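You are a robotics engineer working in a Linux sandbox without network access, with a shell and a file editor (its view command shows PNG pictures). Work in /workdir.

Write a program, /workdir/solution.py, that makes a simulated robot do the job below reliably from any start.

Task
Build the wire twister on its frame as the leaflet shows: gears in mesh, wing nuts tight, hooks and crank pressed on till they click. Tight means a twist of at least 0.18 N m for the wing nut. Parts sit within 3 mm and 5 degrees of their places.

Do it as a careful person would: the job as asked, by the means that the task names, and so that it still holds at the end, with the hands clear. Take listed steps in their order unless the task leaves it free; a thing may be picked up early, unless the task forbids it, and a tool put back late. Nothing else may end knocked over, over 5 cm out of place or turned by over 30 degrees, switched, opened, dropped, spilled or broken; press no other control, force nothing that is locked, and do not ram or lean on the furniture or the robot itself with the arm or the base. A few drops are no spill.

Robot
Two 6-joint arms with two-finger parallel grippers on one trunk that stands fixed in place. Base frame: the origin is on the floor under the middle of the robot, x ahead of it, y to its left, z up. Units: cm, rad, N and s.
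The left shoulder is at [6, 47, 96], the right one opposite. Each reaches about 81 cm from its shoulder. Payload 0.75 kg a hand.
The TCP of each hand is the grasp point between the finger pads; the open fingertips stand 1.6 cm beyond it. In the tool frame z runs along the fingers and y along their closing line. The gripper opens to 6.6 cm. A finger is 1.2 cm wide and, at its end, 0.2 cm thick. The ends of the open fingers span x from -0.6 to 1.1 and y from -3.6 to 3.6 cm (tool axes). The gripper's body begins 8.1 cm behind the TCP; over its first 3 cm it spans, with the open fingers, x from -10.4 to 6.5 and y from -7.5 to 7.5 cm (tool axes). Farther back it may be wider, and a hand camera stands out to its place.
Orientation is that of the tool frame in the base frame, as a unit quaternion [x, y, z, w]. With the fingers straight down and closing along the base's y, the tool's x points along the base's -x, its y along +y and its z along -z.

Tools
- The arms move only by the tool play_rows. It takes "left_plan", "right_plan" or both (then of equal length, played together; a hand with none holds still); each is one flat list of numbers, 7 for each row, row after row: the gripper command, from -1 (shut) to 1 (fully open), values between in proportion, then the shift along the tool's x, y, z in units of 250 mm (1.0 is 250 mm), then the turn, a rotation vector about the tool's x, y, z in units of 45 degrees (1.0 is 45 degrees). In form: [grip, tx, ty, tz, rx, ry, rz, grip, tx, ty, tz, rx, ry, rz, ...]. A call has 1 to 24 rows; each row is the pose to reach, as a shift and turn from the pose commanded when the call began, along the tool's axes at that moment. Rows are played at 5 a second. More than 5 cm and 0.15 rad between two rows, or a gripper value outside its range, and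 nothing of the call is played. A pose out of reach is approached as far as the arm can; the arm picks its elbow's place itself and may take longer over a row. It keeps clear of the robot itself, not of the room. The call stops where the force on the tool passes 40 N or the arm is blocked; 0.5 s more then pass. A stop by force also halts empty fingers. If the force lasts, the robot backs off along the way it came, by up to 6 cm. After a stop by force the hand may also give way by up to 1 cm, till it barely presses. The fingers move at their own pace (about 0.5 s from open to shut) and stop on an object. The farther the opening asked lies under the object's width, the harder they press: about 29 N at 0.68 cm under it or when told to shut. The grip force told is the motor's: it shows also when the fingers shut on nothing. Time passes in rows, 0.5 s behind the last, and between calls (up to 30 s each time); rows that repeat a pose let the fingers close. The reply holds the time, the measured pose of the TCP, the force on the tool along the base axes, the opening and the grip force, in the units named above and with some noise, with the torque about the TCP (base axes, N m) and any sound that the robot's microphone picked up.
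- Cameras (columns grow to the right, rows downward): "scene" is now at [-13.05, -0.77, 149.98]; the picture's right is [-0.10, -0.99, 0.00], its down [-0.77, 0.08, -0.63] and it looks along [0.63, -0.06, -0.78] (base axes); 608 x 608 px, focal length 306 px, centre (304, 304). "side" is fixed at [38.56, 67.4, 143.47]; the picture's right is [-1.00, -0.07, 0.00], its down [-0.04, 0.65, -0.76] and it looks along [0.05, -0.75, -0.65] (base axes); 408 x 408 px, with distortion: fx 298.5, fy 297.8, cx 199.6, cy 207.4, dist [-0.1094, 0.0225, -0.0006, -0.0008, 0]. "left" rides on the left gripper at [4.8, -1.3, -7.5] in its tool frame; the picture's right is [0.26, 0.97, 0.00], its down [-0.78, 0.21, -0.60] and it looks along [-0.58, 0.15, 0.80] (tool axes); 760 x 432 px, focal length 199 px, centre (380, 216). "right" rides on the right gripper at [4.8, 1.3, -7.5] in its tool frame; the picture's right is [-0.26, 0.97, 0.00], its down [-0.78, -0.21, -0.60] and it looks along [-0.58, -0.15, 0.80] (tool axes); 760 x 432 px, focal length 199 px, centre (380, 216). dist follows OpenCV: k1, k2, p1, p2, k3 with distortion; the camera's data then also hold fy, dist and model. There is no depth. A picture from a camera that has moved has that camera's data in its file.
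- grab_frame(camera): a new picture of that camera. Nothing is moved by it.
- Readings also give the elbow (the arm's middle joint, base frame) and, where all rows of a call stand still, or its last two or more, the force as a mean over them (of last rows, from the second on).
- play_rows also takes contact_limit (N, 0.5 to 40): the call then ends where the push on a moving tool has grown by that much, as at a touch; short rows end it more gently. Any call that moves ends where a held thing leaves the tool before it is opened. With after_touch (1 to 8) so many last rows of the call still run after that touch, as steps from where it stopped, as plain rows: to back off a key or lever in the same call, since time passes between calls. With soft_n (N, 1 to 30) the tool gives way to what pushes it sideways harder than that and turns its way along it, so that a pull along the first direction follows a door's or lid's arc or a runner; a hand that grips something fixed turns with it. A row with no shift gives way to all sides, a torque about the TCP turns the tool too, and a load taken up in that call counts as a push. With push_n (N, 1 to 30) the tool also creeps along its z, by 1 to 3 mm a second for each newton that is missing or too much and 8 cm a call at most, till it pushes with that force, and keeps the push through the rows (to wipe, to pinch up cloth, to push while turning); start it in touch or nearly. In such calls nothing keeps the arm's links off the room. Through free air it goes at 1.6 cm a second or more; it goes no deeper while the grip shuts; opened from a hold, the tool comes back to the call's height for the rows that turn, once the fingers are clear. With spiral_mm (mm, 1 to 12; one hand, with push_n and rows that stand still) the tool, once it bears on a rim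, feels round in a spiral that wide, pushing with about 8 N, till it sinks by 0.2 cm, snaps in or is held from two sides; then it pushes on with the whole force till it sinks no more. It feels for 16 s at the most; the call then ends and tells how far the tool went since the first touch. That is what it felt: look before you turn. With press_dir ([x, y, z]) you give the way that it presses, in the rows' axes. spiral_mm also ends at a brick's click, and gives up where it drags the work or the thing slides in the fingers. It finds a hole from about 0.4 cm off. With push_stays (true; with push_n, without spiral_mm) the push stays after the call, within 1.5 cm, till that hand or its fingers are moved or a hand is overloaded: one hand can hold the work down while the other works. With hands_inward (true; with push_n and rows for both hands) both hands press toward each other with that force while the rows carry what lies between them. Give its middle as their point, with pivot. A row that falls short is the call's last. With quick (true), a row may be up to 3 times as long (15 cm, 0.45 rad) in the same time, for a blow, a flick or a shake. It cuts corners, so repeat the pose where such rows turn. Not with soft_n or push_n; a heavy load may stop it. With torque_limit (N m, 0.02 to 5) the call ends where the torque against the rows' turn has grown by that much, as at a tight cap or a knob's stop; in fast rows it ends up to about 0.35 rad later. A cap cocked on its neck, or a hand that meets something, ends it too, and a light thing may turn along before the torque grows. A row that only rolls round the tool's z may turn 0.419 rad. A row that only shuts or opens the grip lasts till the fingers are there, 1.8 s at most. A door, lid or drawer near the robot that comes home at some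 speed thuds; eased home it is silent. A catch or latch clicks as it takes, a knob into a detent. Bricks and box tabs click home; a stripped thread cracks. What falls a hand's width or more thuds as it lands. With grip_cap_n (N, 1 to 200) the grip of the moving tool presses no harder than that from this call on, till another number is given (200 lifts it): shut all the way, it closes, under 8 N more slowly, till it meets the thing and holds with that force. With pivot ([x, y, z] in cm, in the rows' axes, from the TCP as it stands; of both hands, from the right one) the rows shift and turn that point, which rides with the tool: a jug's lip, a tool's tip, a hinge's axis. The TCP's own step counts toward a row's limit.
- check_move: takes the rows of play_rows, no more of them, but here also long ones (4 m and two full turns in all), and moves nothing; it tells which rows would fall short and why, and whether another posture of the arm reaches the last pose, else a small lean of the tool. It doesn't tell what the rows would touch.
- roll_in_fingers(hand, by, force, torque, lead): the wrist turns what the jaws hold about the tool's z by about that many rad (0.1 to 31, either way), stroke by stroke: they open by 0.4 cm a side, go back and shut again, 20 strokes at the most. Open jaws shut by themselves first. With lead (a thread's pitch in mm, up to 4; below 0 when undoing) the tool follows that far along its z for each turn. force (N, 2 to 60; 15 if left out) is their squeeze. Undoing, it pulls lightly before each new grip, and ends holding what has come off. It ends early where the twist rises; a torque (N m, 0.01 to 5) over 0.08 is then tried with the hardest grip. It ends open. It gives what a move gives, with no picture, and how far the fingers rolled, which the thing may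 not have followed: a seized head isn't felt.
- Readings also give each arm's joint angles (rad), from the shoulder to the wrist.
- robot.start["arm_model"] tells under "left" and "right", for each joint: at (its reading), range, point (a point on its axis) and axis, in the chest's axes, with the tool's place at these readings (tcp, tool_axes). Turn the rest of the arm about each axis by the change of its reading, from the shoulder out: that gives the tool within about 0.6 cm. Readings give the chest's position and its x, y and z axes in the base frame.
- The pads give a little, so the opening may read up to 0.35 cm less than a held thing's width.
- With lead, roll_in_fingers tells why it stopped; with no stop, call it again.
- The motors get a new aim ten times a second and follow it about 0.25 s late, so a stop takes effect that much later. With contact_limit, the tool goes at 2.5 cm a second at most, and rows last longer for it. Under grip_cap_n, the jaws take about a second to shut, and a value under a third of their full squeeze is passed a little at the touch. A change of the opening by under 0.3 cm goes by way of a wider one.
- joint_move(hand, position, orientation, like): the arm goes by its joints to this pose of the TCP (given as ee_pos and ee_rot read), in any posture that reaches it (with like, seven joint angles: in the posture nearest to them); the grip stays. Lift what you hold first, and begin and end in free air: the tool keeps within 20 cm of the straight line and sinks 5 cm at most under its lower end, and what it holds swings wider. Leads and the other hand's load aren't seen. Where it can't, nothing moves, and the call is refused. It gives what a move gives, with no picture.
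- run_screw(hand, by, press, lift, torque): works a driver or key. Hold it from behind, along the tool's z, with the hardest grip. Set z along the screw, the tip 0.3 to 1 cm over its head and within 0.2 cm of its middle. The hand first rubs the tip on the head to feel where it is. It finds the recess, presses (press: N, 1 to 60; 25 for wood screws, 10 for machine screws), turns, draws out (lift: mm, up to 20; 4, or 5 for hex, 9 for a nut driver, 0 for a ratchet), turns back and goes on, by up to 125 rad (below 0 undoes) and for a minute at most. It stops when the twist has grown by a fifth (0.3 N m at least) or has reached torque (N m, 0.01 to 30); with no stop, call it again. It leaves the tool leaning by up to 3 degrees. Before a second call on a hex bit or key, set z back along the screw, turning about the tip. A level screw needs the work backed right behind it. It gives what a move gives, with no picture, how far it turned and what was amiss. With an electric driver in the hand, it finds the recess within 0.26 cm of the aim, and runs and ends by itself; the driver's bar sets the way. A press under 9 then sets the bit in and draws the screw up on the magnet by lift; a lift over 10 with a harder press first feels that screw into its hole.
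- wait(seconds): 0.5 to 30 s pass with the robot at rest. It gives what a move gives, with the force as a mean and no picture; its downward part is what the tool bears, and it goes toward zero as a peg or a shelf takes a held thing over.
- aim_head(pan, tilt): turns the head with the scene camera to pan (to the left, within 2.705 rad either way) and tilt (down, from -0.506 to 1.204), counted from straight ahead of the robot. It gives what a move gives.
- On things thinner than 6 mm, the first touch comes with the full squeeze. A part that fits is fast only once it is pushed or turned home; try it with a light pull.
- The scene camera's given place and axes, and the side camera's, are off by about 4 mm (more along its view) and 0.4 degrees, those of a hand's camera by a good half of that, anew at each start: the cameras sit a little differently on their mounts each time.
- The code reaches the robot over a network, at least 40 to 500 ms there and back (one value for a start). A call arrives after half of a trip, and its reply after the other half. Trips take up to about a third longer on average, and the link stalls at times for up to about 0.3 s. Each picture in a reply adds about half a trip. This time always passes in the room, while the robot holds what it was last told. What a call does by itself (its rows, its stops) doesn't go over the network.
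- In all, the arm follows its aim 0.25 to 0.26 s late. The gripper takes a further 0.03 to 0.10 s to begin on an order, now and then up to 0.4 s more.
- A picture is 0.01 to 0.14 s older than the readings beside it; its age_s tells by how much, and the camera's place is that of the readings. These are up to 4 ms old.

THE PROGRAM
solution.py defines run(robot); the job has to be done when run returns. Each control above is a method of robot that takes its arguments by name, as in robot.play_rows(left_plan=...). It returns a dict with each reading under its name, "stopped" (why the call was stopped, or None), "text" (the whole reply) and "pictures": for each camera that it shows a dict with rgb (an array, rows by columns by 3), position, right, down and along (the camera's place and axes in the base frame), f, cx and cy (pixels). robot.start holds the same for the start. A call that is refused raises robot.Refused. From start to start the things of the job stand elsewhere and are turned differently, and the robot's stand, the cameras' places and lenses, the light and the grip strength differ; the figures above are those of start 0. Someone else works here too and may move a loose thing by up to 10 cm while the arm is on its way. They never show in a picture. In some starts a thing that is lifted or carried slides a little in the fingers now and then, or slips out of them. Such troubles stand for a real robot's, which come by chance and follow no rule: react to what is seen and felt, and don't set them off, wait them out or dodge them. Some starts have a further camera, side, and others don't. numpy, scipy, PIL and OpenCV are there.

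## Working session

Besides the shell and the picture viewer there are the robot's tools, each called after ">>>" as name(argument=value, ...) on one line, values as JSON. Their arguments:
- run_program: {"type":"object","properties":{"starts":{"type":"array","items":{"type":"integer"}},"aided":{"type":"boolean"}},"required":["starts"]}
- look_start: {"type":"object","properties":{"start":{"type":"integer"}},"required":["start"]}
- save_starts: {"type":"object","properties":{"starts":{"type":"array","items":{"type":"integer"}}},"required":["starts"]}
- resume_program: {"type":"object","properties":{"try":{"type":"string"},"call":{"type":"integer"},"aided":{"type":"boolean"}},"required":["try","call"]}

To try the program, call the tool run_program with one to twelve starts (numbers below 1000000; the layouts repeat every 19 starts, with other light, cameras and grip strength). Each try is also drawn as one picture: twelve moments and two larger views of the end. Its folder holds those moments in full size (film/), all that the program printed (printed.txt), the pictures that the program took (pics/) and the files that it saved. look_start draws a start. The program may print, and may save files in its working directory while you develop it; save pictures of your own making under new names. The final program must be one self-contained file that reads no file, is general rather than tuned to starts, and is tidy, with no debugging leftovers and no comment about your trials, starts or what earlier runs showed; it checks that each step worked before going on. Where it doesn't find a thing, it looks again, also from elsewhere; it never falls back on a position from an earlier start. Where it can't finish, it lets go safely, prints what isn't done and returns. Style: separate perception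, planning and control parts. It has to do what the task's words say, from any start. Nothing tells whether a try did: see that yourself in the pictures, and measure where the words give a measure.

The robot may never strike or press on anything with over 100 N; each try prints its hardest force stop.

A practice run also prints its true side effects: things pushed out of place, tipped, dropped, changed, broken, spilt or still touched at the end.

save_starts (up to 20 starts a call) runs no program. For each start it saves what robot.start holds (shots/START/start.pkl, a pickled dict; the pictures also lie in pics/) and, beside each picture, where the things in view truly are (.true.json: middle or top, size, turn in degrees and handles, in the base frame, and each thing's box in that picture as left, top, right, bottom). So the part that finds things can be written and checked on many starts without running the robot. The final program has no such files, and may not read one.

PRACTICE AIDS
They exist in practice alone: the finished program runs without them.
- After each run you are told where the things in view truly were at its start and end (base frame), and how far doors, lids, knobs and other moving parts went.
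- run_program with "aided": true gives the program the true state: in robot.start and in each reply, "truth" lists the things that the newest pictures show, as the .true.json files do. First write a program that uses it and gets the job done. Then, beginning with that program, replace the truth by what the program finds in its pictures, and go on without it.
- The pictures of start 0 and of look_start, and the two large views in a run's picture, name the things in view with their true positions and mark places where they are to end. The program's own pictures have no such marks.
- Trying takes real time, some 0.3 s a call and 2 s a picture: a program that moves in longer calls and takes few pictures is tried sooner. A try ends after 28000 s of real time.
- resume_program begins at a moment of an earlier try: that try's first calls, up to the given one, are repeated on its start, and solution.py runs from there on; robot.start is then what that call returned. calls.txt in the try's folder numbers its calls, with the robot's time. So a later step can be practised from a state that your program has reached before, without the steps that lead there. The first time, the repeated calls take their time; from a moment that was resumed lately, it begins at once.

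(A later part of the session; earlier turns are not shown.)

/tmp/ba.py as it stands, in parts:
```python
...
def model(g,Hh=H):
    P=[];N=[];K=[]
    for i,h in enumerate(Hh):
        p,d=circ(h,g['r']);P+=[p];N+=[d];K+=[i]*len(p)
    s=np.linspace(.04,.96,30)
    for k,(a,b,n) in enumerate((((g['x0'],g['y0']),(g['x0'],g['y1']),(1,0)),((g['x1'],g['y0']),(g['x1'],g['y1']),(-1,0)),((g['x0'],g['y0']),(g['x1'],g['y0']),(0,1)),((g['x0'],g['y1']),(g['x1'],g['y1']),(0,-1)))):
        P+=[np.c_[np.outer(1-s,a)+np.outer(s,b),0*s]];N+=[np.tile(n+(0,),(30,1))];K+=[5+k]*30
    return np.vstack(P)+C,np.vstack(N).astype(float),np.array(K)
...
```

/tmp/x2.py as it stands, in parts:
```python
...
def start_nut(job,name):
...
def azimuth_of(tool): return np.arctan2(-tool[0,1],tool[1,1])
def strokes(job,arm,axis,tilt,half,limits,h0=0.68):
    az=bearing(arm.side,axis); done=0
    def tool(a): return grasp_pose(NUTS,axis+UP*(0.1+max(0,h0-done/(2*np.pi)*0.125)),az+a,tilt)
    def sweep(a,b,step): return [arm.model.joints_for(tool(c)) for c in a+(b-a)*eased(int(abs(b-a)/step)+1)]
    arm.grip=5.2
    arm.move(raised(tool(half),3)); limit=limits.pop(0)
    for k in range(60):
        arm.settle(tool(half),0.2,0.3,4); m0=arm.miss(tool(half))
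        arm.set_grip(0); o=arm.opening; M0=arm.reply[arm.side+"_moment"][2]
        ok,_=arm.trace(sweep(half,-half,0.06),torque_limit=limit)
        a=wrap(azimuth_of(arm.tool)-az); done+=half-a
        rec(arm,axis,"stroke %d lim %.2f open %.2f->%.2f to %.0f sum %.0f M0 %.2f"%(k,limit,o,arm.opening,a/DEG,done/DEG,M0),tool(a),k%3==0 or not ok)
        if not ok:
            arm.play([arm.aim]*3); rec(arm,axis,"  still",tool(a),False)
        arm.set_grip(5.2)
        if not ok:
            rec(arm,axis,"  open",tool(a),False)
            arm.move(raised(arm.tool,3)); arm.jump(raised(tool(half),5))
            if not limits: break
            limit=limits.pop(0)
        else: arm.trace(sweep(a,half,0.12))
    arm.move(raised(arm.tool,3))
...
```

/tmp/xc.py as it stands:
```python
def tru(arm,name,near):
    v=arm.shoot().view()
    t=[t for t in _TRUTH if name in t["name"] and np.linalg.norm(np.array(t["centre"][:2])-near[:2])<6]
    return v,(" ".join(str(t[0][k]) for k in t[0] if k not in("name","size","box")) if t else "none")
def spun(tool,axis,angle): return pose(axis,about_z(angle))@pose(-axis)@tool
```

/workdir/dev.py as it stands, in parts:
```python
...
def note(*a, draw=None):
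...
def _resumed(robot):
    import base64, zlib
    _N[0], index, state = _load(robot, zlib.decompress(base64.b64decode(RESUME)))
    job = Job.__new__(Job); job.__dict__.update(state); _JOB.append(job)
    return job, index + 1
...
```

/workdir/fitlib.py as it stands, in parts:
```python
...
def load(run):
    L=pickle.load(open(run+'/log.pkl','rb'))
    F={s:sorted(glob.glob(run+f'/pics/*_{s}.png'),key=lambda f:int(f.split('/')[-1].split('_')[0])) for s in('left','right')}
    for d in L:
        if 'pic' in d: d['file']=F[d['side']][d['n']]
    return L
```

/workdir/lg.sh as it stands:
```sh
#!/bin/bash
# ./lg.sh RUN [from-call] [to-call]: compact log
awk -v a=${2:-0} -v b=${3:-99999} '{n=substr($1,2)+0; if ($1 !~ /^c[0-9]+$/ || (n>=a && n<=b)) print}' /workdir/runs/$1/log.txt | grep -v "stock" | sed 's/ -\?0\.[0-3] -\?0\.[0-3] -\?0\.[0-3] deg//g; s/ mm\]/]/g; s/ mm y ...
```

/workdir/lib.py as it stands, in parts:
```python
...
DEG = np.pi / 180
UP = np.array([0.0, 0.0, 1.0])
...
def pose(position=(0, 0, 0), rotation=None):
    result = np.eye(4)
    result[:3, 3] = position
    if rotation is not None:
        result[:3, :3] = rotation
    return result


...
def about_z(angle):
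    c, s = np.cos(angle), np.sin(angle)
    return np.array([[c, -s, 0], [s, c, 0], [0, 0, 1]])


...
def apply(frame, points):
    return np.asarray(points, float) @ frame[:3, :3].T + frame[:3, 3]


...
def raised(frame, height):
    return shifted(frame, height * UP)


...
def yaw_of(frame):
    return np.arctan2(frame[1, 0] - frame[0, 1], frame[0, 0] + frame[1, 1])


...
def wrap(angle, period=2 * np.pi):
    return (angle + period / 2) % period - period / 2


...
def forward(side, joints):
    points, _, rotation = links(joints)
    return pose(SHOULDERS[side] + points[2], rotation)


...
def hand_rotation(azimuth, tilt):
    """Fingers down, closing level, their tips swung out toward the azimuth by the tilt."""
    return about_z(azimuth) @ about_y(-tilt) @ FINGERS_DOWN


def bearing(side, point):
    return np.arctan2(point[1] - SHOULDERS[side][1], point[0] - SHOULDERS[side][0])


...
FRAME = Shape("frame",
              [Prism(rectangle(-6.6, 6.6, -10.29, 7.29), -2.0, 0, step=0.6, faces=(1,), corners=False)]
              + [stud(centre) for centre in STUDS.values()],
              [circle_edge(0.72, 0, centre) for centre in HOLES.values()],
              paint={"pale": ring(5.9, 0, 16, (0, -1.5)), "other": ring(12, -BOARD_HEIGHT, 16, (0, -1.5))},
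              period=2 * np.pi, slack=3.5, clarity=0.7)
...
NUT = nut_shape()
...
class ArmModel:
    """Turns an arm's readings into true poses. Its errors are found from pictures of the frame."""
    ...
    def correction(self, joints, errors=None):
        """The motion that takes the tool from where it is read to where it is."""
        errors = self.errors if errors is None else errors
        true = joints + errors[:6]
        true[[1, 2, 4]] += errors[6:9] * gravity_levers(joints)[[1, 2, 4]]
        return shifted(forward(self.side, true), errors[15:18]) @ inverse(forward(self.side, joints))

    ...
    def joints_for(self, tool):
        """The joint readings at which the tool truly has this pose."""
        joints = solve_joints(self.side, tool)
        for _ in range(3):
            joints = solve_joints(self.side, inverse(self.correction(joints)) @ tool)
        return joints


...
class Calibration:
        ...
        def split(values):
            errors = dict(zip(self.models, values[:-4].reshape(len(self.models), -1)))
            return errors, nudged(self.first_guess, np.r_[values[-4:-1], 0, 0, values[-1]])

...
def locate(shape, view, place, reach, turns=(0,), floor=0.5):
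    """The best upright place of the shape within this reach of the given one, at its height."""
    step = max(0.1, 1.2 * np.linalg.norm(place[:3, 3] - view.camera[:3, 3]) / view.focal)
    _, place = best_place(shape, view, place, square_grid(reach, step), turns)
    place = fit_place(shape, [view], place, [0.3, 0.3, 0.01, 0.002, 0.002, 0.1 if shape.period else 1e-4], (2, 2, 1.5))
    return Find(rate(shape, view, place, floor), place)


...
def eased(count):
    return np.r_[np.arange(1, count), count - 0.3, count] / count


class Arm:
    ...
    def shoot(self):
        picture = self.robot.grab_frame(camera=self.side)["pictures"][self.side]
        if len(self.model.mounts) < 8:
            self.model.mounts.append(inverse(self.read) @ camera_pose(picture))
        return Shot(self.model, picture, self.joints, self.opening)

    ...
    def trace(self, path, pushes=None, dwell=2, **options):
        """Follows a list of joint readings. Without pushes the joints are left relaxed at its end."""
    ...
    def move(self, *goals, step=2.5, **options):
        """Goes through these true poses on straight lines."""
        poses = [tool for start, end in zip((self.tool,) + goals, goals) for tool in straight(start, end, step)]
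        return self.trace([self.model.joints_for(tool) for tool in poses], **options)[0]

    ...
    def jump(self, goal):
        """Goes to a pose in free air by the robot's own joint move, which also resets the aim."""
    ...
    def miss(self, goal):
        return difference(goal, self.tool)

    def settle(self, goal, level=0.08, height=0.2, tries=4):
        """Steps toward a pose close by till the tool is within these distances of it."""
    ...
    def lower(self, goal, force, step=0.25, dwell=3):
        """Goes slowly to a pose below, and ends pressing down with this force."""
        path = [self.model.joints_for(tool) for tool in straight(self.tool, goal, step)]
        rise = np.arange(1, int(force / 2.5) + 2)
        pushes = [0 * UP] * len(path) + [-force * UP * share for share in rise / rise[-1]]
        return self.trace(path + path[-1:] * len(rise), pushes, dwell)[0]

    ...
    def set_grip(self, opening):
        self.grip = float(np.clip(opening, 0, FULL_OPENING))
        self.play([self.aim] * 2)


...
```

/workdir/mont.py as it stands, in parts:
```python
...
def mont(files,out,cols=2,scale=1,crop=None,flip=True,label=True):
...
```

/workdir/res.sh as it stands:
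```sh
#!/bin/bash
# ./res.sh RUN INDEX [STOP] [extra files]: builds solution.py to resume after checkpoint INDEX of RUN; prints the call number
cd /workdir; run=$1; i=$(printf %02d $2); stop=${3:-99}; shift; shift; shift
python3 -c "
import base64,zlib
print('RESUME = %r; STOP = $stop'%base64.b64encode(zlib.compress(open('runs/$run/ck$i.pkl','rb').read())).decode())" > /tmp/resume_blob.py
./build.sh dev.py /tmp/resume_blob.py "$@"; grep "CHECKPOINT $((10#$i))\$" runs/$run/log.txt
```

```bash
cd /workdir; ./lg.sh 027_start0 420 | sed 's/\[ *-\?[0-9.]* *-\?[0-9.]* *\(-\?[0-9.]*\) *\] M/Fz \1 M/'
```

```text
c422 held 3.48 (.53 .57 .57) [-.05 .01 .04] [-.05 .01 .04] [.3 0 .1] #6 T(3.4 -1.3 1.4)
c429 on [-.5 -.7 -6.9 mm -.1 .4 -.1 deg] Fz 9.23 M (.16 -.07 .10) [61.2, 1.6, 81.4] 80.0 0 [80.3, 82.4]
c431 swung [.1 .5 -6.9] Fz 7.66 M (-.07 -.14 .14) [61.2, 1.6, 81.4] 31.0 0 [80.3, 82.4]
c435 nut 1.17 [-.5 -.3 0] [61.2, 1.6, 81.4] 31.0 0 [80.3, 82.4] #7 T(4.3 -.4 .9)
c443 stroke 0 lim .15 open .01->.01 to -28 sum 56 M0 -.11 [2.1 6.3 -7.4 mm .6 .3 .0 deg] Fz .5 M (-.14 -.06 .09) [61.2, 1.6, 81.4] -3.0 0 [80.3, 82.4]
c448 stroke 1 lim .15 open .27->.27 to -28 sum 112 M0 -.01 [-3.7 -2.7 -4.0] Fz 4.7 M (.24 .29 -.16) 
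c452 stroke 2 lim .15 open .28->.28 to -28 sum 167 M0 -.07 [-3.7 -4.5 -2.5] Fz 1.2 M (-.22 -.16 .09) 
c459 stroke 3 lim .15 open .29->.29 to -27 sum 223 M0 .15 [-4.5 -4.1 -2.7] Fz -.3 M (.02 .20 -.10) [62.0, 1.4, 81.3] -66.0 0 [80.3, 82.4]
c466 stroke 4 lim .15 open .30->.30 to -27 sum 278 M0 .06 [-4.6 -5.5 -1.5 mm -.5 -.1 0 deg] Fz -1.4 M (-.23 -.18 .11) 
c470 stroke 5 lim .15 open .28->.28 to -28 sum 334 M0 -.01 [-5.8 -5.6 -2.5] Fz 2.1 M (.21 .05 -.03) 
c476 stroke 6 lim .15 open .30->.30 to -27 sum 389 M0 -.09 [-5.8 -6.4 -1.8] Fz .4 M (-.04 -.19 .13) [62.4, 1.1, 81.3] -67.0 0 [80.3, 82.4]
c481 stroke 7 lim .15 open .30->.30 to -27 sum 444 M0 .22 [-6.4 -6.3 -1.8] Fz -1.4 M (-.04 .07 .02) 
c486 stroke 8 lim .15 open .27->.27 to -27 sum 499 M0 -.05 [-8.7 -9.8 .7] Fz -.4 M (.12 .20 -.07) 
c491 stroke 9 lim .15 open .00->.00 to -28 sum 554 M0 .00 [-1.0 .6 -4.2] Fz .3 M (-.15 -.13 .12) [63.1, .7, 81.3] -62.0 0 [80.3, 82.4]
c497 stroke 10 lim .15 open .00->.00 to -28 sum 610 M0 .08 [.3 .1 .4] Fz -2.2 M (.11 .08 -.10) 
c501 stroke 11 lim .15 open .00->.00 to -28 sum 666 M0 .04 [-2.2 .6 -5.4 mm .1 .4 .0 deg] Fz .2 M (.04 .17 -.12) 
c506 stroke 12 lim .15 open .02->.02 to -28 sum 722 M0 .07 [-.5 .7 -.2] Fz -2.4 M (.09 .13 -.10) [63.1, .7, 81.3] -141.0 0 [80.3, 82.4]
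c511 stroke 13 lim .15 open .01->.01 to -28 sum 778 M0 .08 [-.4 -.1 .9] Fz -1.6 M (.13 .12 -.08) 
c515 stroke 14 lim .15 open .01->.01 to -28 sum 834 M0 .12 [-1.8 .6 -7.4 mm .2 .4 .0 deg] Fz 1.3 M (.10 .09 -.14) 
c521 stroke 15 lim .15 open .00->.00 to -28 sum 890 M0 -.11 [-1.1 .7 -3.3] Fz -1.4 M (-.04 .16 -.05) [63.1, .7, 81.3] -142.0 0 [80.3, 82.4]
c528 stroke 16 lim .15 open .00->.00 to -28 sum 946 M0 .04 [-1.4 1.2 -9.1 mm .5 .4 .0 deg] Fz 1.5 M (-.16 -.10 .10) 
c534 stroke 17 lim .15 open .00->.00 to -28 sum 1002 M0 .02 [-1.3 1.4 -6.0 mm .0 .4 .0 deg] Fz .7 M (.14 .08 -.09) 
c542 stroke 18 lim .15 open .00->.00 to -28 sum 1058 M0 -.09 [-2.3 1.1 -9.8 mm .2 .5 .0 deg] Fz 1.2 M (.11 .11 -.08) [63.1, .7, 81.3] -142.0 0 [80.3, 82.4]
c546 stroke 19 lim .15 open .02->.02 to -28 sum 1114 M0 -.07 [-1.7 .9 -5.3 mm .1 .4 .0 deg] Fz .9 M (-.11 -.10 .10) 
c550 stroke 20 lim .15 open .02->.02 to -28 sum 1170 M0 -.09 [-1.6 .9 -5.5 mm 0 .6 .0 deg] Fz .9 M (.10 .15 -.14) 
c555 stroke 21 lim .15 open .00->.00 to -28 sum 1226 M0 -.03 [-.6 .1 -1.5] Fz -.7 M (-.17 -.10 .15) [63.1, .7, 81.3] -142.0 0 [80.3, 82.4]
c559 stroke 22 lim .15 open .00->.00 to -28 sum 1282 M0 .08 [1.3 .3 1.0] Fz -3.1 M (.15 .06 -.09) 
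c564 stroke 23 lim .15 open .00->.00 to -28 sum 1338 M0 .10 [-1.9 .3 -4.6] Fz -.8 M (-.01 .11 -.05) 
c569 stroke 24 lim .15 open .00->.00 to -28 sum 1394 M0 .13 [-1.0 .0 -4.3 mm -.1 .5 .0 deg] Fz -.3 M (-.03 -.20 .08) [63.1, .7, 81.3] -144.0 0 [80.3, 82.4]
c574 stroke 25 lim .15 open .00->.00 to -28 sum 1450 M0 -.10 [-1.2 -.3 -4.1] Fz .1 M (-.06 .04 .01) 
c579 stroke 26 lim .15 open .04->.04 to -28 sum 1506 M0 .09 [-.6 .2 -2.2] Fz -1.2 M (-.13 -.15 .12) 
c584 stroke 27 lim .15 open .00->.00 to -28 sum 1561 M0 -.04 [-.6 -.6 -.7] Fz -1.7 M (.00 .13 -.06) [63.1, .7, 81.3] -144.0 0 [80.3, 82.4]
c589 stroke 28 lim .15 open .00->.00 to -28 sum 1618 M0 -.01 [.1 .4 1.0] Fz -2.6 M (.12 .07 -.06) 
c595 stroke 29 lim .15 open .02->.02 to -28 sum 1673 M0 .09 [-1.8 .7 -6.6 mm .1 .4 .0 deg] Fz -.2 M (.03 .16 -.10) 
c601 stroke 30 lim .15 open .00->.00 to -28 sum 1729 M0 -.07 [1.5 .0 -2.2] Fz -1.5 M (-.16 -.10 .14) [63.1, .7, 81.3] -146.0 0 [80.3, 82.4]
c606 stroke 31 lim .15 open .01->.01 to -28 sum 1785 M0 -.10 [-1.2 .5 -2.5] Fz -2.6 M (.01 -.01 -.01) 
c611 stroke 32 lim .15 open .01->.01 to -28 sum 1841 M0 -.13 [-1.3 .8 -5.5] Fz . M (-.14 -.11 .12) 
c617 stroke 33 lim .15 open .00->.00 to -28 sum 1897 M0 -.09 [.1 .3 -2.3] Fz -1.4 M (.15 .13 -.12) [63.1, .7, 81.3] -146.0 0 [80.3, 82.4]
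c621 stroke 34 lim .15 open .00->.00 to -28 sum 1953 M0 .09 [-1.3 .5 -2.7] Fz -1.8 M (-.02 .21 -.10) 
c626 stroke 35 lim .15 open .01->.01 to -28 sum 2009 M0 .12 [-1.5 .5 -6.0] Fz .8 M (-.17 -.12 .11) 
c632 stroke 36 lim .15 open .00->.00 to -28 sum 2065 M0 .03 [-.5 -.2 -1.9] Fz -.8 M (-.15 -.14 .13) [63.1, .7, 81.3] -149.0 0 [80.3, 82.4]
c637 stroke 37 lim .15 open .00->.00 to -28 sum 2121 M0 .11 [-.1 1.4 -2.0] Fz -.7 M (-.04 .10 .02) 
c641 stroke 38 lim .15 open .00->.00 to -28 sum 2177 M0 .11 [-.8 .2 -4.5] Fz -.2 M (-.05 .01 -.02) 
c647 stroke 39 lim .15 open .00->.00 to -28 sum 2232 M0 -.07 [-.4 -1.3 -2.6] Fz -.6 M (-.06 -.03 .01) [63.1, .7, 81.3] -150.0 0 [80.3, 82.4]
c651 stroke 40 lim .15 open .02->.02 to -28 sum 2288 M0 -.09 [-.3 -.2 -3.5] Fz -1.5 M (-.14 -.11 .15) 
c656 stroke 41 lim .15 open .00->.00 to -28 sum 2344 M0 .05 [.7 -.6 -1.9] Fz -2.2 M (-.15 -.13 .13) 
c662 stroke 42 lim .15 open .00->.00 to -28 sum 2400 M0 -.09 [-1.5 .4 -5.1 mm .1 .4 .0 deg] Fz -.3 M (.00 .18 -.11) [63.1, .7, 81.3] -152.0 0 [80.3, 82.4]
c667 stroke 43 lim .15 open .00->.00 to -28 sum 2456 M0 .08 [-.4 -.4 -6.0] Fz .9 M (.00 .19 -.07) 
c671 stroke 44 lim .15 open .01->.01 to -28 sum 2512 M0 .12 [.3 .2 -4.2] Fz -1.1 M (.12 .16 -.16) 
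c676 stroke 45 lim .15 open .01->.01 to -28 sum 2568 M0 -.11 [1.5 -.6 .7] Fz -3.2 M (-.06 .06 .00) [63.1, .8, 81.3] -161.0 0 [80.3, 82.4]
c681 stroke 46 lim .15 open .00->.00 to -28 sum 2624 M0 -.04 [-1.0 .1 -4.2] Fz 1.2 M (.15 .12 -.14) 
c686 stroke 47 lim .15 open .00->.00 to -28 sum 2679 M0 -.13 [1.5 -2.0 1.9 mm -.3 -.4 .0 deg] Fz -2.8 M (-.02 .13 -.08) 
c692 stroke 48 lim .15 open .00->.00 to -28 sum 2735 M0 -.02 [.4 .1 -.9] Fz -2. M (.16 .10 -.13) [63.1, .8, 81.3] -169.0 0 [80.3, 82.4]
c698 stroke 49 lim .15 open .00->.00 to -28 sum 2791 M0 -.10 [.8 -.1 .6 mm -.4 0 0 deg] Fz -2.1 M (.03 .16 -.09) 
c703 TEXT play_rows stopped in row 7 (left hand): the held thing left the tool; the commanded pose is now the measured one
c704 stroke 50 lim .15 open .28->.01 to 11 sum 2808 M0 .12 [1.3 .4 -4.0 mm 0 .5 .0 deg] Fz 2.2 M (-.17 -.06 -.02) [63.2, .7, 81.3] -175.0 0 [80.3, 82.4]
c705 still [1.7 1.3 -4.2 mm -.1 .5 .1 deg] Fz 1.41 M (-.17 -.08 -.06) 
c706 open [.4 1.3 -6.8 mm .0 .5 .1 deg] Fz 1.79 M (-.09 -.17 -.10) 
c713 stroke 51 lim .15 open .00->.00 to -28 sum 2864 M0 -.11 [-.9 -.4 -1.3] Fz -1.3 M (.16 .09 -.16) [63.2, .7, 81.3] -172.0 0 [80.3, 82.4]
c717 TEXT play_rows stopped in row 8 (left hand): the held thing left the tool; the commanded pose is now the measured one
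c718 stroke 52 lim .15 open .28->.00 to 4 sum 2888 M0 -.10 [.4 .1 1.6] Fz -.4 M (-.18 -.11 .01) [63.3, .7, 81.3] -169.0 0 [80.3, 82.4]
c719 still [.4 .3 1.3] Fz .06 M (-.23 -.09 .00) 
c720 open [.2 .0 .6] Fz .15 M (-.05 .05 .04) 
c725 stroke 53 lim .15 open .00->.00 to -28 sum 2944 M0 -.08 [-.5 -1.2 1.4] Fz -2.4 M (-.10 -.02 .07) 
c730 stroke 54 lim .15 open .02->.02 to -28 sum 2999 M0 .06 [-.9 -1.2 3.0] Fz -1.9 M (.16 .10 -.15) [63.3, .7, 81.3] -169.0 0 [80.3, 82.4]
c735 stroke 55 lim .15 open .00->.00 to -28 sum 3056 M0 .06 [1.1 -1.2 4.4] Fz -2.7 M (.14 .11 -.11) 
c739 stroke 56 lim .15 open .02->.02 to -28 sum 3112 M0 .11 [-.2 .7 -2.7] Fz -.4 M (-.05 -.07 .01) 
c744 stroke 57 lim .15 open .00->.00 to -28 sum 3168 M0 -.11 [-1.0 .8 -7.2 mm 0 .6 .0 deg] Fz .9 M (-.17 -.12 .12) [63.3, .7, 81.3] -172.0 0 [80.3, 82.4]
c748 stroke 58 lim .15 open .00->.00 to -28 sum 3224 M0 .08 [1.0 -1.1 4.9] Fz -3.4 M (.17 .12 -.12) 
c753 stroke 59 lim .15 open .00->.00 to -28 sum 3280 M0 .07 [.4 -.1 1.0] Fz -1.8 M (.04 -.09 .03) 
c758 PLAN wing nut right [ 3. -1.27 57.86] .36
c760 look .99 [.1 .2 0 mm .0 .0 -.7 deg] #8 T(3.9 -.4 .6 mm yaw -1 tilt 0)
c762 hover (.99 1.08) [.3 -.1 -.5] [ 45.84 -18.87 73.9 ] #9 T(3.6 -.3 1.0 mm yaw -1 tilt 0)
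c765 closed [-.6 -.2 -.4] 3.48 [-.7 .1 -.4] [.47 .01 2.28]
c768 held 3.48 (.59 .62 .61) [ .02 .01 -. ] [ .02 .01 -. ] [-.1 -.1 .0] #10 T(3.8 -.3 1.0 mm yaw -1 tilt 0)
c772 on [-1.1 -.3 -7.1] Fz 7.75 M (.01 -.12 .02) [51.9, -11.7, 81.5] -32.0 0 [80.4, 82.5]
c774 swung [-.3 -.9 -7.5 mm .4 -.2 -.3 deg] Fz 5.08 M (.22 -.13 .00) [51.8, -11.6, 81.5] -82.0 0 [80.4, 82.5]
c778 nut .07 [-1.5 -2.0 .0 mm .0 0 9.3 deg] [52.5, -17.2, 74.7] 12.0 98 [73.3, 76.0] #11
c785 stroke 0 lim .10 open .00->.00 to -60 sum 120 M0 -.05 [-.4 .3 1.5] Fz -.7 M (-.08 .19 .00) [52.5, -17.2, 74.7] 12.0 98 [73.3, 76.0]
c791 stroke 1 lim .10 open .00->.00 to -60 sum 240 M0 .01 [-1.0 -.3 2.6] Fz -.7 M (-.14 .22 .01) 
c796 stroke 2 lim .10 open .00->.00 to -60 sum 360 M0 -.07 [-1.3 -.4 1.0] Fz .6 M (-.11 .22 -.03) 
c802 stroke 3 lim .10 open .01->.01 to -60 sum 480 M0 .01 [-1.2 .2 1.2] Fz -.1 M (-.06 .11 -.01) [52.5, -17.2, 74.7] 12.0 98 [73.3, 76.0]
c807 stroke 4 lim .10 open .00->.00 to -60 sum 600 M0 -.02 [-.9 -.9 1.5] Fz -.7 M (-.16 .07 .05) 
c813 stroke 5 lim .10 open .01->.01 to -60 sum 720 M0 .03 [-.8 -.2 .4] Fz -.5 M (.09 .01 .02) 
c820 stroke 6 lim .10 open .00->.00 to -60 sum 840 M0 -.02 [.1 .6 .6 mm .5 -.1 0 deg] Fz -.6 M (.01 .09 -.03) [52.5, -17.2, 74.7] 12.0 98 [73.3, 76.0]
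c827 stroke 7 lim .10 open .01->.01 to -60 sum 960 M0 -.03 [-.8 -.3 .8] Fz -.6 M (-.01 -.06 .04) 
c832 stroke 8 lim .10 open .00->.00 to -60 sum 1080 M0 .03 [-.6 -.4 3.9] Fz -.4 M (-.09 .19 -.04) 
c838 stroke 9 lim .10 open .00->.00 to -60 sum 1200 M0 -.03 [-.8 -.8 1.0 mm .3 -.4 .0 deg] Fz -.3 M (-.02 .10 -.03) [52.5, -17.2, 74.7] 12.0 98 [73.3, 76.0]
c843 stroke 10 lim .10 open .00->.00 to -60 sum 1320 M0 -.01 [.4 -.5 -.1 mm .4 -.2 .0 deg] Fz -1.2 M (.11 -.23 .00) 
c849 stroke 11 lim .10 open .00->.00 to -60 sum 1440 M0 -.02 [-.5 .2 .8] Fz .5 M (-.10 .25 -.03) 
c855 stroke 12 lim .10 open .02->.02 to -60 sum 1560 M0 -.03 [.0 0 -.9] Fz -.4 M (.08 -.26 .03) [52.5, -17.2, 74.7] 12.0 98 [73.3, 76.0]
c860 stroke 13 lim .10 open .02->.02 to -60 sum 1680 M0 .04 [.2 .5 .6 mm .4 -.2 .0 deg] Fz -.9 M (.07 -.24 .01) 
c866 stroke 14 lim .10 open .02->.02 to -60 sum 1800 M0 .00 [.3 .4 1.9 mm .4 -.1 0 deg] Fz -2.3 M (.12 -.23 .03) 
c873 stroke 15 lim .10 open .00->.00 to -60 sum 1920 M0 -.04 [-.2 -.8 1.8] Fz -1. M (.10 -.22 .04) [52.5, -17.2, 74.7] 12.0 98 [73.3, 76.0]
c878 stroke 16 lim .10 open .03->.03 to -60 sum 2040 M0 .03 [-.1 .4 1.8] Fz . M (-.05 .17 .02) 
c883 stroke 17 lim .10 open .00->.00 to -60 sum 2161 M0 -.01 [.1 -1.4 1.1] Fz .5 M (-.10 .21 -.02) 
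c889 stroke 18 lim .10 open .00->.00 to -60 sum 2281 M0 -.01 [-.4 -.3 5.4] Fz -.6 M (-.16 .09 .03) [52.5, -17.2, 74.7] 12.0 98 [73.3, 76.0]
c894 stroke 19 lim .10 open .01->.01 to -60 sum 2401 M0 .03 [-.5 -.5 -.2] Fz -.5 M (.08 -.21 .00) 
c899 stroke 20 lim .10 open .02->.02 to -60 sum 2521 M0 -.02 [.5 -.4 3.1] Fz -.7 M (-.09 .22 -.03) 
c905 stroke 21 lim .10 open .03->.03 to -60 sum 2641 M0 .01 [.3 -.5 2.3] Fz -1.8 M (-.22 .13 .01) [52.5, -17.2, 74.7] 12.0 98 [73.3, 76.0]
c910 stroke 22 lim .10 open .00->.00 to -60 sum 2761 M0 .03 [-.1 -.3 1.6] Fz 1. M (-.06 .21 .01) 
c915 stroke 23 lim .10 open .00->.00 to -60 sum 2881 M0 .03 [.6 -.5 1.9] Fz -1.2 M (.06 .02 .00) 
c922 stroke 24 lim .10 open .02->.02 to -60 sum 3001 M0 -.01 [.2 -.7 2.7] Fz 1. M (-.08 .24 -.06) [52.5, -17.2, 74.7] 12.0 98 [73.3, 76.0]
c927 stroke 25 lim .10 open .00->.00 to -60 sum 3121 M0 .01 [.6 -.5 2.8] Fz -1.6 M (.14 -.05 .00) 
c932 stroke 26 lim .10 open .01->.01 to -60 sum 3241 M0 -.02 [.5 -.1 4.0 mm .4 0 0 deg] Fz -1.8 M (-.06 .24 .00) 
c938 stroke 27 lim .10 open .00->.00 to -60 sum 3361 M0 -.03 [.1 -1.4 2.6] Fz -.4 M (.10 -.19 .02) [52.5, -17.2, 74.7] 12.0 98 [73.3, 76.0]
c943 stroke 28 lim .10 open .00->.00 to -60 sum 3481 M0 .01 [.4 -.7 1.0] Fz 1.5 M (-.09 .28 -.03) 
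c948 stroke 29 lim .10 open .01->.01 to -60 sum 3601 M0 .00 [1.2 -.4 1.1] Fz -.4 M (.00 -.18 -.01) 
c954 stroke 30 lim .10 open .00->.00 to -60 sum 3722 M0 -.01 [.7 -.1 2.4] Fz .1 M (-.04 .15 -.01) [52.5, -17.2, 74.7] 12.0 98 [73.3, 76.0]
c960 stroke 31 lim .10 open .00->.00 to -60 sum 3842 M0 .01 [1.2 -.6 1.8] Fz -.4 M (-.14 .08 .01) 
c965 stroke 32 lim .10 open .00->.00 to -60 sum 3962 M0 .03 [.8 -.8 5.5] Fz -.6 M (-.11 .21 .00) 
c971 stroke 33 lim .10 open .00->.00 to -60 sum 4082 M0 .00 [.7 .1 1.0] Fz -.9 M (.08 -.25 .03) [52.5, -17.2, 74.7] 12.0 98 [73.3, 76.0]
c976 stroke 34 lim .10 open .01->.01 to -60 sum 4202 M0 .02 [.6 .2 3.0] Fz .8 M (-.08 .26 .00) 
c981 stroke 35 lim .10 open .00->.00 to -60 sum 4322 M0 .02 [.3 .1 2.1] Fz .5 M (-.05 .18 -.03) 
c987 stroke 36 lim .10 open .00->.00 to -60 sum 4443 M0 .04 [.5 -1.1 3.1] Fz .8 M (-.19 .14 .02) [52.5, -17.2, 74.7] 12.0 98 [73.3, 76.0]
c993 stroke 37 lim .10 open .00->.00 to -60 sum 4563 M0 -.02 [.5 -.6 2.5] Fz . M (-.19 .17 .03) 
c998 stroke 38 lim .10 open .00->.00 to -60 sum 4683 M0 .02 [.5 -1.2 -.7] Fz .4 M (-.12 .23 .02) 
c1004 stroke 39 lim .10 open .02->.02 to -60 sum 4803 M0 -.03 [.3 -.2 2.7] Fz -.3 M (-.05 .19 -.04) [52.5, -17.2, 74.7] 12.0 98 [73.3, 76.0]
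c1009 stroke 40 lim .10 open .00->.00 to -60 sum 4923 M0 -.03 [.9 .3 3.5] Fz -.5 M (-.07 .24 -.01) 
c1015 stroke 41 lim .10 open .00->.00 to -60 sum 5044 M0 .02 [1.6 0 4.4] Fz -.6 M (-.20 .12 -.02) 
c1021 stroke 42 lim .10 open .00->.00 to -60 sum 5164 M0 .02 [.6 .3 -.1] Fz .5 M (.12 -.21 .00) [52.5, -17.2, 74.7] 12.0 98 [73.3, 76.0]
c1027 stroke 43 lim .10 open .00->.00 to -60 sum 5284 M0 -.02 [1.5 .0 4.2] Fz -1.1 M (.02 .07 -.01) 
c1032 stroke 44 lim .10 open .00->.00 to -60 sum 5404 M0 .04 [.9 .5 .2] Fz .1 M (.18 -.08 .02) 
c1042 stroke 45 lim .10 open .00->.00 to -60 sum 5524 M0 -.03 [1.0 -.3 3.1] Fz -.1 M (.08 .00 .00) [52.5, -17.2, 74.7] 12.0 98 [73.3, 76.0]
c1048 stroke 46 lim .10 open .00->.00 to -60 sum 5644 M0 .01 [.8 .5 3.4] Fz .1 M (-.20 .16 .07) 
c1053 stroke 47 lim .10 open .00->.00 to -60 sum 5764 M0 -.01 [.3 -.9 2.4] Fz .8 M (-.20 .12 .02) 
c1059 stroke 48 lim .10 open .01->.01 to -60 sum 5884 M0 .00 [1.4 -.1 2.7 mm .4 -.1 0 deg] Fz .7 M (-.09 .25 -.02) [52.5, -17.2, 74.7] 12.0 98 [73.3, 76.0]
c1067 stroke 49 lim .10 open .00->.00 to -60 sum 6005 M0 .00 [.8 -.3 1.9] Fz .5 M (-.19 .15 .02) 
c1074 stroke 50 lim .10 open .00->.00 to -60 sum 6125 M0 .04 [.9 .3 1.9] Fz -.2 M (-.04 .24 .01) 
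c1083 stroke 51 lim .10 open .01->.01 to -60 sum 6245 M0 .01 [-.4 -.5 .1] Fz -.3 M (.04 -.19 .03) [52.5, -17.2, 74.7] 12.0 98 [73.3, 76.0]
c1092 stroke 52 lim .10 open .02->.02 to -60 sum 6365 M0 .01 [.1 .1 1.4] Fz -.4 M (-.21 .19 -.01) 
c1097 stroke 53 lim .10 open .01->.01 to -60 sum 6485 M0 .03 [1.7 .0 3.1] Fz .6 M (-.07 .25 -.03) 
c1103 stroke 54 lim .10 open .02->.02 to -60 sum 6606 M0 -.02 [-.5 0 -.1] Fz 1.7 M (-.08 .20 -.02) [52.5, -17.2, 74.7] 12.0 98 [73.3, 76.0]
c1111 stroke 55 lim .10 open .00->.00 to -60 sum 6726 M0 .03 [.3 -.6 1.4] Fz .4 M (-.08 .20 -.01) 
c1118 stroke 56 lim .10 open .00->.00 to -60 sum 6846 M0 .00 [.4 .0 4.2] Fz -.7 M (-.12 .26 .00) 
c1128 stroke 57 lim .10 open .01->.01 to -60 sum 6966 M0 .03 [1.1 .5 3.5] Fz -.3 M (-.15 .22 -.01) [52.5, -17.2, 74.7] 12.0 98 [73.3, 76.0]
c1134 stroke 58 lim .10 open .00->.00 to -60 sum 7086 M0 .04 [1.7 .3 4.3] Fz -.4 M (-.07 .23 .02) 
c1139 stroke 59 lim .10 open .01->.01 to -60 sum 7206 M0 .02 [.6 .1 3.7] Fz -.6 M (-.10 .24 -.04) 
c1143 end [.0 .0 .0] Fz .3 M (-.04 .07 -.01) [52.5, -17.2, 74.7] 12.0 98 [73.3, 76.0]
```

```bash
cd /workdir
cat > /tmp/a2.py <<'E'
import sys; sys.path.insert(0,'/workdir')
from lib import *
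import pickle
np.set_printoptions(precision=2,suppress=True,linewidth=200)
d=pickle.load(open('/workdir/runs/027_start0/dev.pkl','rb'))
m=ArmModel('left'); m.errors=d['models']['left'][0]
for v in d['moves']:
    if 435<=v['call']<=449:
        T=lambda q:(m.correction(q)@forward('left',q))
        print(v['call'],v['n'],v['q'],'tip',apply(T(v['q']),(0.8,0,1.57)),'goal',apply(T(v['target']),(0.8,0,1.57)),(1e3*v['lag'][:,:3]).ravel())
E
python3 /tmp/a2.py; ls runs/027_start0/pics | head -30 | tr '\n' ' '; sed -n '436,445p' runs/027_start0/calls.txt | cut -c1-150; cat mont.py
```

```text
436 11 [-0.79  1.09  0.63  0.47  0.84 -0.8 ] tip [60.52  1.69 83.49] goal [60.62  1.71 83.97] [ 0.35  3.06 -1.59  1.5   3.39  2.85]
437 5 [-0.79  1.13  0.65  0.5   0.79 -0.84] tip [60.49  1.93 80.14] goal [60.62  1.71 80.97] [ 0.35  3.06 -1.59  1.5   3.39  2.85]
438 3 [-0.79  1.12  0.64  0.51  0.79 -0.85] tip [60.69  1.53 81.4 ] goal [60.62  1.71 80.97] [ 0.22  1.86 -1.96  1.5   3.39  2.85]
439 2 [-0.79  1.13  0.65  0.5   0.78 -0.85] tip [60.51  1.7  80.61] goal [60.62  1.71 80.97] [ 0.22  1.86 -1.96  1.13  3.11  1.65]
440 2 [-0.79  1.12  0.63  0.5   0.8  -0.84] tip [60.7   1.55 81.5 ] goal [60.62  1.71 80.97] [ 0.36  0.85 -1.93  1.13  3.11  1.65]
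442 18 [-0.57  1.12  0.64 -0.6   0.79  0.89] tip [60.54  1.21 81.7 ] goal [60.74  1.86 80.97] [ 0.49  0.85 -1.93  1.13  3.34  1.65]
445 10 [-0.79  1.12  0.66  0.51  0.78 -0.85] tip [60.41  1.67 80.4 ] goal [60.62  1.71 80.95] [ 0.49  0.85 -1.93  1.13  3.34  1.65]
446 2 [-0.79  1.12  0.65  0.51  0.78 -0.85] tip [60.53  1.6  81.21] goal [60.62  1.71 80.95] [ 0.49  0.85 -1.93  1.13  3.34  1.65]
448 18 [-0.56  1.13  0.63 -0.59  0.8   0.89] tip [61.11  2.13 81.33] goal [60.74  1.86 80.95] [ 0.91  0.85 -1.93  1.13  2.28  2.19]
1003_right.json 1003_right.png 1020_right.json 1020_right.png 1037_right.json 1037_right.png 1054_right.json 1054_right.png 1071_right.json 1071_right.png 1089_right.json 1089_right.png 1110_right.json 1110_right.png 1127_right.json 1127_right.png 1152_right.json 1152_right.png 1172_right.json 1172_right.png 1198_right.json 1198_right.png 1213_right.json 1213_right.png 430_left.json 430_left.png 436_right.json 436_right.png 438_right.json 438_right.png 436 938.8 s play_rows
437 941.1 s play_rows
438 942.9 s play_rows
439 944.6 s play_rows
440 946.3 s play_rows
441 947.7 s play_rows
442 954.2 s play_rows
443 954.4 s grab_frame
444 956.0 s play_rows
445 959.2 s play_rows
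import cv2,numpy as np,sys,glob
def mont(files,out,cols=2,scale=1,crop=None,flip=True,label=True):
    ims=[]
    for f in files:
        im=cv2.imread(f) if isinstance(f,str) else f
        if flip and im.shape[1]==760: im=im[::-1,::-1]
        if crop: im=im[crop[1]:crop[3],crop[0]:crop[2]]
        im=cv2.resize(im,None,fx=scale,fy=scale,interpolation=cv2.INTER_CUBIC if scale>=1 else cv2.INTER_AREA)
        if label and isinstance(f,str): cv2.putText(im,f.split('/')[-1][:-4],(3,14),0,.5,(0,255,255),1)
        ims.append(im)
    h=max(i.shape[0] for i in ims);w=max(i.shape[1] for i in ims)
    ims=[cv2.copyMakeBorder(i,0,h-i.shape[0],0,w-i.shape[1],0) for i in ims]
    while len(ims)%cols: ims.append(np.zeros_like(ims[0]))
    cv2.imwrite(out,np.vstack([np.hstack(ims[i:i+cols]) for i in range(0,len(ims),cols)]))
def zoom(f,box,s,gamma=1,flip=False,grid=20):
    im=cv2.imread(f) if isinstance(f,str) else f
    x0,y0,x1,y1=[int(b) for b in box]
    im=cv2.copyMakeBorder(im,200,200,200,200,0)[y0+200:y1+200,x0+200:x1+200]
    im=(255*(im/255.)**gamma).astype('u1')
    im=cv2.resize(im,None,fx=s,fy=s,interpolation=cv2.INTER_CUBIC)
    if grid:
      for x in range(-(-x0//grid)*grid,x1,grid):
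        cv2.line(im,((x-x0)*s,0),((x-x0)*s,6),(0,255,255),1);cv2.putText(im,str(x),((x-x0)*s+2,16),0,.35,(0,255,255),1)
        for y in range(-(-y0//grid)*grid,y1,grid): cv2.circle(im,((x-x0)*s,(y-y0)*s),1,(0,0,255),-1)
      for y in range(-(-y0//grid)*grid,y1,grid): cv2.putText(im,str(y),(1,(y-y0)*s+4),0,.35,(0,255,255),1)
    return im
```

```bash
cd /workdir; ls runs/027_start0/pics/*left.png | head -12 | tr '\n' ' '; python3 -c "
from mont import *
fs=sorted(glob.glob('runs/027_start0/pics/*left.png'),key=lambda f:int(f.split('/')[-1].split('_')[0]))
mont(fs[5:11],'v/a.png',3,1.6,(250,130,510,400))"
```

```text
runs/027_start0/pics/430_left.png runs/027_start0/pics/459_left.png runs/027_start0/pics/461_left.png runs/027_start0/pics/469_left.png runs/027_start0/pics/477_left.png runs/027_start0/pics/479_left.png runs/027_start0/pics/483_left.png runs/027_start0/pics/491_left.png runs/027_start0/pics/508_left.png runs/027_start0/pics/526_left.png runs/027_start0/pics/542_left.png runs/027_start0/pics/557_left.png 
```

View /workdir/v/a.png

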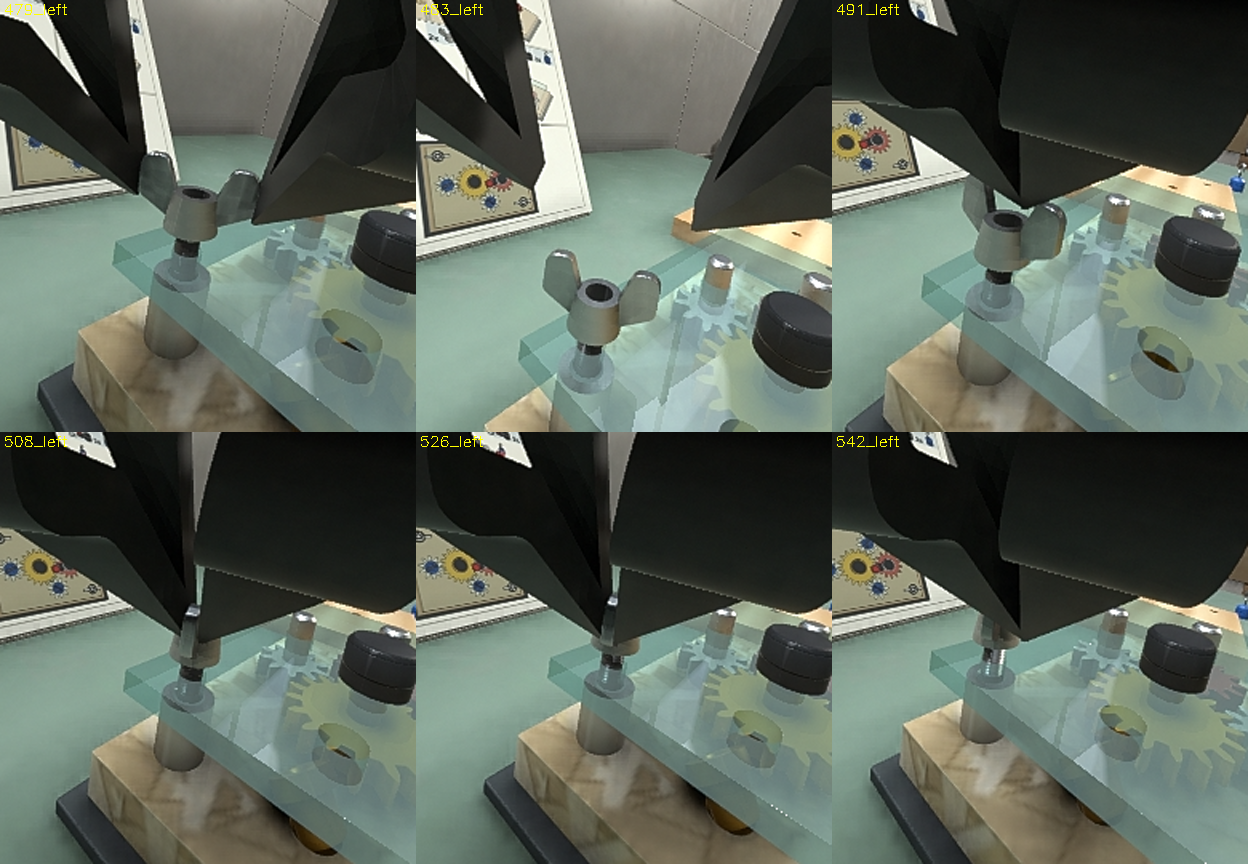

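```bash
cd /workdir; python3 - <<'E'
p='/tmp/x2.py'; s=open(p).read()
s=s[:s.index("def strokes(")]+'''
def brief(name,near):
    t=[t for t in _TRUTH if name in t["name"] and np.linalg.norm(np.array(t["centre"][:2])-near[:2])<6]
    return "%s %s %s z%s"%(name,t[0]["centre"][:2],t[0]["yaw"],t[0]["foot_top_z"][0]) if t else "-"
def experiment(robot):
    job,_=_resumed(robot)
    for a in job.arms.values(): a.aim_is_known=False
    arm,axis,place,tilt=start_nut(job,"near")
    az=bearing(arm.side,axis); C=np.array([.325,0,1.57]); yaw=yaw_of(place); h=0.68
    def tool(a,z): R=hand_rotation(a,0); return pose(axis+UP*(h+z)-R@C,R)
    def sweep(a,b,step,z): return [arm.model.joints_for(tool(c,z)) for c in a+(b-a)*eased(int(abs(b-a)/step)+1)]
    def say(tag,z):
        a=az+wrap(azimuth_of(arm.tool)-az); arm.shoot()
        note(tag,"az %.1f"%(a/DEG),arm.miss(tool(a,z))[:3]*10,"o",arm.opening,"Fz",arm.force[2],"Mz",arm.reply["right_moment"][2],brief("nut",axis),brief("sleeve",axis),brief("cover",job.frame[:3,3]))
        return a
    now=az+wrap(azimuth_of(arm.tool)-az); arm.grip=5.2
    arm.move(tool(now,3.2))
    for k in range(16):
        a=az+60*DEG+(yaw+25*DEG-az-60*DEG)%np.pi
        if a>az+155*DEG: a-=np.pi
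        arm.grip=5.2; arm.trace(sweep(now,a,0.14,0.8)); arm.settle(tool(a,0.8),0.15,0.3,3); arm.set_grip(2.4)
        ok,_=arm.trace(sweep(a,max(a-255*DEG,az-150*DEG),0.13 if k<9 else 0.06,0.8),torque_limit=0.1)
        now=say("fork %d from %.0f"%(k,a/DEG),0.8); yaw=now+np.pi/2-40*DEG; h=max(0,h-0.065)
        arm.set_grip(5.2)
        if not ok: break
    h=0
    for limit,press in ((.1,0),(.15,0),(.2,0),(.25,0),(.25,10),(.3,10),(.4,15),(.6,20),(.9,20)):
        arm.move(raised(arm.tool,3)); arm.jump(tool(az,5))
        v,t=tru(arm,"nut",axis); find=locate(NUT,v,pose(axis,about_z(yaw)),1.0,np.arange(-90,90,8)*DEG)
        note("nut",find.score,find.place[:3,3],yaw_of(find.place)/DEG,t,draw=(NUT,v,find.place))
        if find.score<.6: return
        axis=np.r_[find.place[:2,3],axis[2]]; yaw=yaw_of(find.place)
        a=az+wrap(yaw+np.pi/2-az-30*DEG,np.pi)+30*DEG
        arm.trace(sweep(az,a,0.14,3)); arm.settle(tool(a,0.7),0.1,0.25,5); arm.set_grip(0)
        if press: arm.lower(arm.tool,press)
        say("grip",0.7); path=sweep(a,a-40*DEG,0.03,0.7)
        ok,_=arm.trace(path,[-press*UP]*len(path),torque_limit=limit)
        say("lim %.2f press %d"%(limit,press),0.7)
        arm.set_grip(5.2)
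    arm.move(raised(arm.tool,3))
'''
open(p,'w').write(s)
E
./res.sh 017_start0 14 99 /tmp/xc.py /tmp/x2.py
```

```text
c384 CHECKPOINT 14
```

>>> resume_program(try="017_start0", call=384, aided=true)

```text
start 0: the program ran to its end; ended at 1350 s after 228 calls; force stops 0; side effects: none; picture: runs/028_start0/film.png
truly, at the start (base frame, cm): flanged bush middle [35.6, 25.4, 75.5], turned -86.0 degrees; flanged bush middle [36.0, 20.4, 75.5], turned -86.0 degrees; flanged bush middle [36.4, 15.5, 75.5], turned -86.0 degrees; flanged bush middle [36.7, 10.5, 75.5], turned -86.0 degrees; flanged bush middle [37.1, 5.5, 75.5], turned -86.0 degrees; large gear middle [67.1, -22.8, 76.6], turned -85.0 degrees; small gear middle [57.2, -22.3, 77.0], turned -85.0 degrees; small gear middle [61.1, -27.8, 77.0], turned -85.0 degrees; small gear middle [58.2, -33.8, 77.0], turned -85.0 degrees; crank gear middle [67.8, -31.6, 77.0], turned -85.0 degrees; spacer sleeve middle [46.9, 29.6, 75.1], turned -109.0 degrees; spacer sleeve middle [51.8, 22.5, 75.1], turned -58.0 degrees; gear cover middle [62.8, 15.4, 75.2], turned -93.0 degrees; wing nut middle [42.2, -22.3, 75.0], turned -79.0 degrees; wing nut middle [46.2, -18.9, 75.0], turned -93.0 degrees; wire hook middle [47.6, -40.6, 76.1], turned -94.0 degrees
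truly, at the end (base frame, cm): flanged bush middle [52.5, -5.7, 76.3], turned -149.0 degrees; flanged bush middle [56.6, 0.5, 77.1], turned -73.0 degrees; large gear middle [56.2, -3.7, 77.8], turned -81.0 degrees; small gear middle [59.9, -6.0, 78.2], turned -37.0 degrees; small gear middle [53.9, 11.9, 75.5], turned -110.0 degrees; small gear middle [52.5, -5.7, 78.2], turned -76.0 degrees; crank gear middle [56.1, -8.6, 78.2], turned -39.0 degrees; spacer sleeve middle [51.3, -11.8, 77.7], turned -175.0 degrees; spacer sleeve middle [61.1, 1.3, 77.7], turned -36.0 degrees; gear cover middle [56.2, -5.3, 80.0], turned -92.0 degrees; wing nut middle [51.3, -11.7, 80.6], turned -69.0 degrees; wing nut middle [46.2, -18.9, 75.0], turned -93.0 degrees; wire hook middle [47.6, -40.6, 76.1], turned -94.0 degrees; wire hook middle [54.7, -44.3, 76.1], turned -62.0 degrees; twister crank middle [51.3, -31.4, 75.8], turned -76.0 degrees; twister frame middle [56.2, -5.2, 77.2], turned -92.0 degrees
```

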